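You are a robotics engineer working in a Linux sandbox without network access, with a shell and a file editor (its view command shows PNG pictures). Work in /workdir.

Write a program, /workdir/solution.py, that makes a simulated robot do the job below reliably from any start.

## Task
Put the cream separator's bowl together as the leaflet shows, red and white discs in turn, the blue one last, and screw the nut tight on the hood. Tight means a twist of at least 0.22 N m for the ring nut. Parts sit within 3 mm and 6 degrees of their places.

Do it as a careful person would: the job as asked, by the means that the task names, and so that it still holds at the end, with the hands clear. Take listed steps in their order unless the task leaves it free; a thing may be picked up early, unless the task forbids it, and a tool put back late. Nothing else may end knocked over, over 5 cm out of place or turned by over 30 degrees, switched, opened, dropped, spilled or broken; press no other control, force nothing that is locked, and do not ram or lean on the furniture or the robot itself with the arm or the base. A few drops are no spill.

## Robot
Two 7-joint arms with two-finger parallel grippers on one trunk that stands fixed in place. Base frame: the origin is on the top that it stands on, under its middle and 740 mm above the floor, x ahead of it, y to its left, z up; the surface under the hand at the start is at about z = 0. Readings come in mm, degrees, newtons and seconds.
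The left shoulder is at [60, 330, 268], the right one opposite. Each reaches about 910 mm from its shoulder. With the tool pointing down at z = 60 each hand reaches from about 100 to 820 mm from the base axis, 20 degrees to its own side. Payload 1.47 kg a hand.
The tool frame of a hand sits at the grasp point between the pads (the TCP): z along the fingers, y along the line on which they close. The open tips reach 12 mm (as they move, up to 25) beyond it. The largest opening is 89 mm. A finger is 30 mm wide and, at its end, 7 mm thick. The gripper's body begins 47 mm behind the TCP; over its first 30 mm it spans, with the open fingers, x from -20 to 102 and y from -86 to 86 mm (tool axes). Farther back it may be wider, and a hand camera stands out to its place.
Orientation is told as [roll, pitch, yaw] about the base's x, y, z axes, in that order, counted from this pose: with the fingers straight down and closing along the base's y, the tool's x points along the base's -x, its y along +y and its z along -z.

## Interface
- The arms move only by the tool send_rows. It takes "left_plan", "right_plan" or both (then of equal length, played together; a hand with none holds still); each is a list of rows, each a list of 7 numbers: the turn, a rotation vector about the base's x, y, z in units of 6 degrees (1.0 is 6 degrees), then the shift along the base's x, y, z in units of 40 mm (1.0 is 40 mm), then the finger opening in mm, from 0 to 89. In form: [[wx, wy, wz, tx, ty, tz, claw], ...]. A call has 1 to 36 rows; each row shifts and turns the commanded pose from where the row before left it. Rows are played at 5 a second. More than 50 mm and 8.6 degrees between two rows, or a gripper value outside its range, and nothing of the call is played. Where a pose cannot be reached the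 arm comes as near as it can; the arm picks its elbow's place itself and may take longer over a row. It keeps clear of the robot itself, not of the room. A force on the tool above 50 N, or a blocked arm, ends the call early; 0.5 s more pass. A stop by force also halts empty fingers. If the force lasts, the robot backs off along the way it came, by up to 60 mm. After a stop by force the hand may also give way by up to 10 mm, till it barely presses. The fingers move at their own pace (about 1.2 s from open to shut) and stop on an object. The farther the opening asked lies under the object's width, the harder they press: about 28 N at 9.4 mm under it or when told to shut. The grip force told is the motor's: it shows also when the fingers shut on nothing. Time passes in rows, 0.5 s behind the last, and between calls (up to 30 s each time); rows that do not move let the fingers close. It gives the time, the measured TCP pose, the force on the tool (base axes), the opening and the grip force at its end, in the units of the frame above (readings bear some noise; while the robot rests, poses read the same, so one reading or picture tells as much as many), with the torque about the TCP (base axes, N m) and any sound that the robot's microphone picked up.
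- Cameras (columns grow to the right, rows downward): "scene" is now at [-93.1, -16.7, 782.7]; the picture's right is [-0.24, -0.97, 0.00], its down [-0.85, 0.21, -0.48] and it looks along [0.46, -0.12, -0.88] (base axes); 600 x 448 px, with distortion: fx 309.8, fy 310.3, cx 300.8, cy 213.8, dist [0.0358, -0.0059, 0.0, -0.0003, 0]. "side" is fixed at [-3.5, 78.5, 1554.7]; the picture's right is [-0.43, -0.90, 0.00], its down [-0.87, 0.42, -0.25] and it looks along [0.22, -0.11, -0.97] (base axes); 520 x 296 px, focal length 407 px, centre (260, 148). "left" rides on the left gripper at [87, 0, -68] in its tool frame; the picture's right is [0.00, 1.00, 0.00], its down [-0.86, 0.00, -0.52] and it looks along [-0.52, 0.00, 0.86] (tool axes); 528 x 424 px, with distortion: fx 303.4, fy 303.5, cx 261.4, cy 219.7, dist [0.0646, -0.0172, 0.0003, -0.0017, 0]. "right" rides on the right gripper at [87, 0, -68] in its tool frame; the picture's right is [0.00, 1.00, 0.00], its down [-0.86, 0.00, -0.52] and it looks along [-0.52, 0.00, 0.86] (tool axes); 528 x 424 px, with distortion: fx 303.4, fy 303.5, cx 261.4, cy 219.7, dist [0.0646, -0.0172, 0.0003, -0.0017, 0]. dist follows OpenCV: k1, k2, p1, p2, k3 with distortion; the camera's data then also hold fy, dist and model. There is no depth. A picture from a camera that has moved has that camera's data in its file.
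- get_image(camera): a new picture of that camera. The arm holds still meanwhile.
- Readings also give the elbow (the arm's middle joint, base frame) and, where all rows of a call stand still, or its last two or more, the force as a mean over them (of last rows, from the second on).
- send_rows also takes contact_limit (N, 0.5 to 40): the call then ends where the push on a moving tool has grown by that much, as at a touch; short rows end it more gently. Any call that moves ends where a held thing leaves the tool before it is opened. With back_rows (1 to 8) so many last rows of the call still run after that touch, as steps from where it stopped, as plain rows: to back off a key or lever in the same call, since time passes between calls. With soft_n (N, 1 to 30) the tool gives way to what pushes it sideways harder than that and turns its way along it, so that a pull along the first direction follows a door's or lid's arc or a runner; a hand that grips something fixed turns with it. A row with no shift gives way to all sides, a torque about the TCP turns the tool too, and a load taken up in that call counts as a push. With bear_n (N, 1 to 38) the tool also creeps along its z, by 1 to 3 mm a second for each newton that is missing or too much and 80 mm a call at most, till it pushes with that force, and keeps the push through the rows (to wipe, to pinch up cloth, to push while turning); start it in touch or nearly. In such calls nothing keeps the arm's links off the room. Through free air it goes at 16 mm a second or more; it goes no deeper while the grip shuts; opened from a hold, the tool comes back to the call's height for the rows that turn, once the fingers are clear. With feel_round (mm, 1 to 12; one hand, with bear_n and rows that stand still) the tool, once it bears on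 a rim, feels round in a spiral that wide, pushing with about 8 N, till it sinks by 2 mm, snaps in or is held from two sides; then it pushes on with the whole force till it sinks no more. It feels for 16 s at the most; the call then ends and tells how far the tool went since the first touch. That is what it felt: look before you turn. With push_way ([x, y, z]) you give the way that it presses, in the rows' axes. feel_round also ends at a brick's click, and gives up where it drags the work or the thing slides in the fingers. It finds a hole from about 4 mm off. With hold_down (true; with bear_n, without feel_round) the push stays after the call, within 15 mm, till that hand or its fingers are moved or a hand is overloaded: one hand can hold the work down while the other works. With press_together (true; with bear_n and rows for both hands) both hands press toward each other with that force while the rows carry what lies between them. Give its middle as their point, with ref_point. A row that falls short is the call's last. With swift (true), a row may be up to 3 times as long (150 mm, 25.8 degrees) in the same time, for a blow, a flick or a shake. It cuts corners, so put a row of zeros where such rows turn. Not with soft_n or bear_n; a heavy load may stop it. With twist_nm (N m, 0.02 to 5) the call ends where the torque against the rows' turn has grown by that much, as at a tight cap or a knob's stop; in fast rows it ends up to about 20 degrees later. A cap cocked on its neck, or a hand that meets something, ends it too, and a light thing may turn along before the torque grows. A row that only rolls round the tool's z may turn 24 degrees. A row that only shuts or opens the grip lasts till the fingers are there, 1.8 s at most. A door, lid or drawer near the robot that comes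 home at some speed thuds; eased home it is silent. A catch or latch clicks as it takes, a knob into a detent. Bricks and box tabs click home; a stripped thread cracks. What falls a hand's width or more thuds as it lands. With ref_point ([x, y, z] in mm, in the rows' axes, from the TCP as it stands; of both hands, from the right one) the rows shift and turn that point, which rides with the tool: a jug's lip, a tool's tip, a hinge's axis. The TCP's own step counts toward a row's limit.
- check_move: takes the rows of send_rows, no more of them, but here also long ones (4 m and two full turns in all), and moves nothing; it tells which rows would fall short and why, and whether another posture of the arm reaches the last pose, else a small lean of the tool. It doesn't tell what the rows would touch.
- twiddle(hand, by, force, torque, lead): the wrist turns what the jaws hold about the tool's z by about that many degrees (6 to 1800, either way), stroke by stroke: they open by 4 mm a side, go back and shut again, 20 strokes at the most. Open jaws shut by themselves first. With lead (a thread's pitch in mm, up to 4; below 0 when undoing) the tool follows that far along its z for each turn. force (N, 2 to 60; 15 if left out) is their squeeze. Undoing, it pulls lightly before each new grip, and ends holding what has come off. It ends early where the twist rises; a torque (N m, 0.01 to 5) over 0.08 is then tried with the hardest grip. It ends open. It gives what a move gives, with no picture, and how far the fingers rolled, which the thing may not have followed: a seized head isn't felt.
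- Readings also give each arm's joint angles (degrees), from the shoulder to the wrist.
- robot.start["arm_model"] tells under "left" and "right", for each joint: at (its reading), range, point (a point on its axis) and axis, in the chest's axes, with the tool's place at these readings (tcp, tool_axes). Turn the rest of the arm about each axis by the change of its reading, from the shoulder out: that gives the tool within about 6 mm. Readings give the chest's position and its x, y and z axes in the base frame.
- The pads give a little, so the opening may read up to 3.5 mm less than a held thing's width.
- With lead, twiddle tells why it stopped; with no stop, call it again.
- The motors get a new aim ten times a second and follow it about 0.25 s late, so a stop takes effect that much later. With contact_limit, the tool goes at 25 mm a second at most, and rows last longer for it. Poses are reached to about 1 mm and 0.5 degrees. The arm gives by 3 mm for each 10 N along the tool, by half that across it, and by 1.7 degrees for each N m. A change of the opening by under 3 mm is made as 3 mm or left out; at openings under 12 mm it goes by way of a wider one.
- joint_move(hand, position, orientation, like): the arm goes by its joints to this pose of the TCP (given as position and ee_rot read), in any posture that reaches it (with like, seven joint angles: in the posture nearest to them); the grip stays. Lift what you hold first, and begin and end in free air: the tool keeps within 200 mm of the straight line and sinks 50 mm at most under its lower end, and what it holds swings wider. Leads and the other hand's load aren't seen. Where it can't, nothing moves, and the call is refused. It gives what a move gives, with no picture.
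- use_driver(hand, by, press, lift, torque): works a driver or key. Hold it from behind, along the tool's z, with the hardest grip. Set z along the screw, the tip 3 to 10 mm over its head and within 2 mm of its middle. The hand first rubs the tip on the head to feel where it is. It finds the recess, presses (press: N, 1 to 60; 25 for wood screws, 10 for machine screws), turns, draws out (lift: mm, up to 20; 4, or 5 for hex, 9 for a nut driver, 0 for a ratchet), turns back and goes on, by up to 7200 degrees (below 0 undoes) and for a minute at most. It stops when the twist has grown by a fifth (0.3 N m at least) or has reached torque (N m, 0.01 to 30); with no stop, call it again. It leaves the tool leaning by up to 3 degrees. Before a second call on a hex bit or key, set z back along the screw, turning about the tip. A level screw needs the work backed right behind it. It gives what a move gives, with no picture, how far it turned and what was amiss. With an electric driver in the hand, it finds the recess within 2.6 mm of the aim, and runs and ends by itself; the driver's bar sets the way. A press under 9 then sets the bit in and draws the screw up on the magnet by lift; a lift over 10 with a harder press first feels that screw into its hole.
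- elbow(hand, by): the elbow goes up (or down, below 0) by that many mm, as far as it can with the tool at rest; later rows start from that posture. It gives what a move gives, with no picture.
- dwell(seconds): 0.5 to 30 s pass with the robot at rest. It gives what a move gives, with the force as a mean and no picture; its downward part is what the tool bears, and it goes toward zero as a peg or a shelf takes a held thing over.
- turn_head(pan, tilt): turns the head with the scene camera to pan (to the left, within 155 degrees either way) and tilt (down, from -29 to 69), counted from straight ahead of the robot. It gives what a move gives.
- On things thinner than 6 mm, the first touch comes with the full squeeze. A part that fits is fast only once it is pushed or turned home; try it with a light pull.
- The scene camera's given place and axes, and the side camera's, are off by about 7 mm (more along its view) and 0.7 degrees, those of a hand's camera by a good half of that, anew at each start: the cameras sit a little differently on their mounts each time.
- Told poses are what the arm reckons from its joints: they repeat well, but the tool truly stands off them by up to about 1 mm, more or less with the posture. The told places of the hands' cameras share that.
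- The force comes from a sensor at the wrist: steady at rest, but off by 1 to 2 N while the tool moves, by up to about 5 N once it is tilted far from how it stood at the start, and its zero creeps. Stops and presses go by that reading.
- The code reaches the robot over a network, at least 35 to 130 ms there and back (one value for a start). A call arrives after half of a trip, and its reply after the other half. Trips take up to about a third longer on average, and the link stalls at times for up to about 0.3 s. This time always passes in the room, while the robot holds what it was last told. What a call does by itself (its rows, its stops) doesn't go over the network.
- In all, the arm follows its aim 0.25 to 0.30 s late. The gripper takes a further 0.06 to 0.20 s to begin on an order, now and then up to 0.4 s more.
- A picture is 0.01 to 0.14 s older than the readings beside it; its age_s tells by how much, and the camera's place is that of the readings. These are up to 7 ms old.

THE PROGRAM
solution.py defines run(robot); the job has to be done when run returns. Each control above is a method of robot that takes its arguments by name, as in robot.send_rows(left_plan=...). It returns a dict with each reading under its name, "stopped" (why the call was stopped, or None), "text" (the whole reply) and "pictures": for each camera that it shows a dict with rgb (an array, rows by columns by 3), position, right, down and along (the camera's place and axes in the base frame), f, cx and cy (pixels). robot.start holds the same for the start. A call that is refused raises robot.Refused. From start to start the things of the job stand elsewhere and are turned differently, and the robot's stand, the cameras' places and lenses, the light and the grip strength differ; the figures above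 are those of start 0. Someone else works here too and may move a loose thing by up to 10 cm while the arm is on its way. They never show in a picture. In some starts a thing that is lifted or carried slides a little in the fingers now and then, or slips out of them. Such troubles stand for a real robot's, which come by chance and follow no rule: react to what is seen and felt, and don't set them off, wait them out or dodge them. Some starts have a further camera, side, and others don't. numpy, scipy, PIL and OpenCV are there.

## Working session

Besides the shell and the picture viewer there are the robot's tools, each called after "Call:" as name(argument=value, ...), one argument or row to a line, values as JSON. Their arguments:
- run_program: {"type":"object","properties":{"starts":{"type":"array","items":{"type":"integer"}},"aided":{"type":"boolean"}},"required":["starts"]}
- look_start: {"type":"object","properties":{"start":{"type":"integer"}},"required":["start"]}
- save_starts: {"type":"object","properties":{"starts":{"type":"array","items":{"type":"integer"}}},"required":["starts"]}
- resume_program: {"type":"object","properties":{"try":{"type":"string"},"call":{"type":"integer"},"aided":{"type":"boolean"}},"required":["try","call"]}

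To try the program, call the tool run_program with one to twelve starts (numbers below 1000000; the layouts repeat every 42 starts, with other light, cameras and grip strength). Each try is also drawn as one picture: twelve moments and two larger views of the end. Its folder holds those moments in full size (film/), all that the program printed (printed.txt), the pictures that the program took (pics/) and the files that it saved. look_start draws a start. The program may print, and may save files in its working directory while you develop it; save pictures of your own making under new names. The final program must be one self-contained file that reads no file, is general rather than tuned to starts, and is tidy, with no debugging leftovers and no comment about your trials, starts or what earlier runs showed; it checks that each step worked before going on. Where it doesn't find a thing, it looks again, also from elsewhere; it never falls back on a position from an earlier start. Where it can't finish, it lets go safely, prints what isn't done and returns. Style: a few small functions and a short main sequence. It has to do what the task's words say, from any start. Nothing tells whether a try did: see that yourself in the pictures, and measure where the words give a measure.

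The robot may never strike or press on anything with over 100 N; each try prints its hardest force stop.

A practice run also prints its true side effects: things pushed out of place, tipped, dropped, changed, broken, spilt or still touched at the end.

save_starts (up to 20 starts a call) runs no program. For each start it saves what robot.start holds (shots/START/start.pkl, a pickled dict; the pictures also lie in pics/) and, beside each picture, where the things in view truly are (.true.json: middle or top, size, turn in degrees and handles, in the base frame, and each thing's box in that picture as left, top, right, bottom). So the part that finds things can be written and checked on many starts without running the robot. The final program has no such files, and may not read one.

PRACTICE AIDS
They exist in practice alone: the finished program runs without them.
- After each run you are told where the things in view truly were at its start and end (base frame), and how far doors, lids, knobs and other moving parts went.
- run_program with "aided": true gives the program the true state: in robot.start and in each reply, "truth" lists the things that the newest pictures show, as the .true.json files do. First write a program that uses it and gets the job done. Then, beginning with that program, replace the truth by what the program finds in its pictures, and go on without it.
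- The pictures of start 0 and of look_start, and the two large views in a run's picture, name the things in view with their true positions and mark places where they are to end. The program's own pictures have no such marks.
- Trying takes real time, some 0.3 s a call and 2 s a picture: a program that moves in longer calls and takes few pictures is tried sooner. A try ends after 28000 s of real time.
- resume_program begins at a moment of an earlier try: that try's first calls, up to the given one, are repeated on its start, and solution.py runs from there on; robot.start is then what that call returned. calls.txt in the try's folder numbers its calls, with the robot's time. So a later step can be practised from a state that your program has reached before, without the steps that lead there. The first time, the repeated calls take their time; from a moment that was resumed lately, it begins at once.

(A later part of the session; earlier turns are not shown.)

View /workdir/dev/m.png

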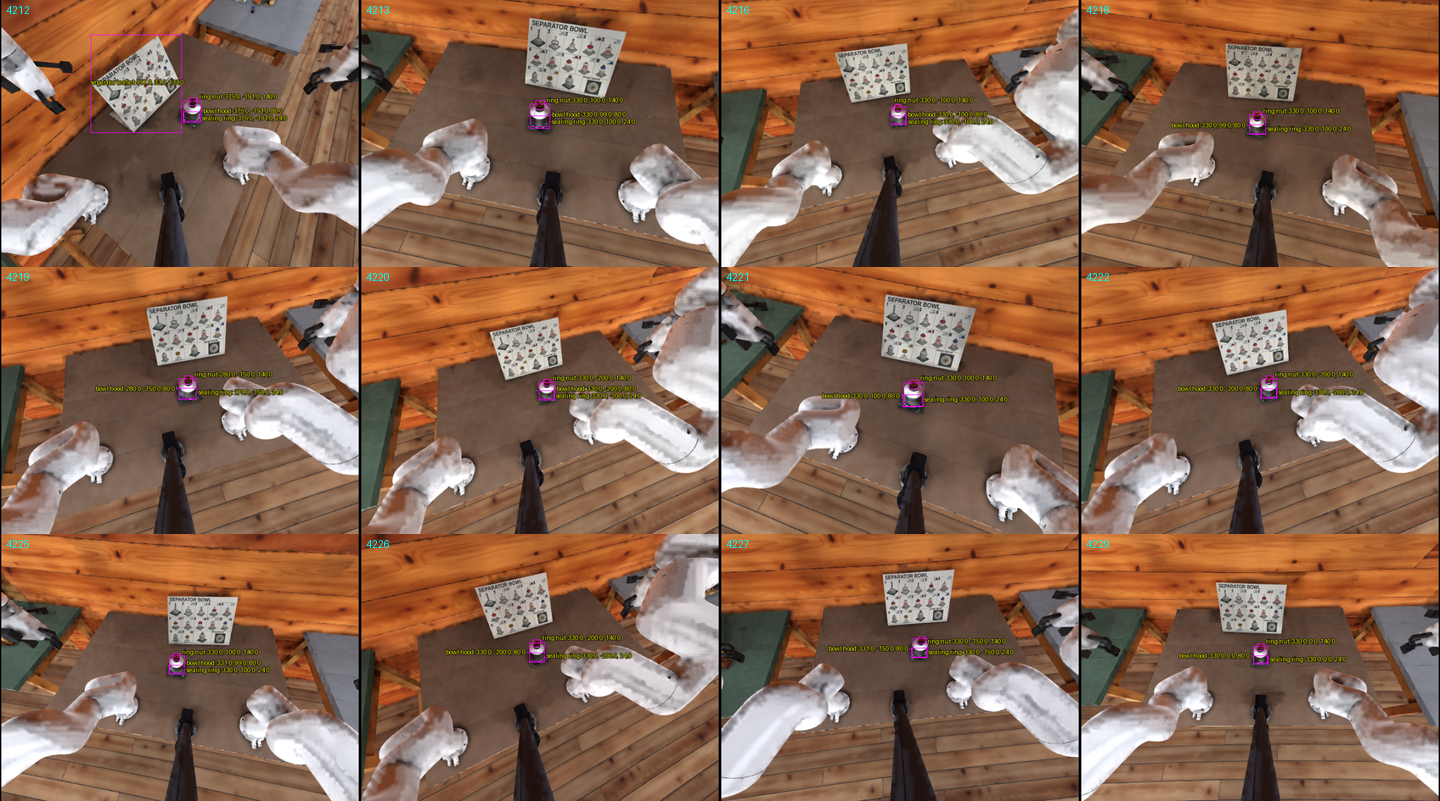

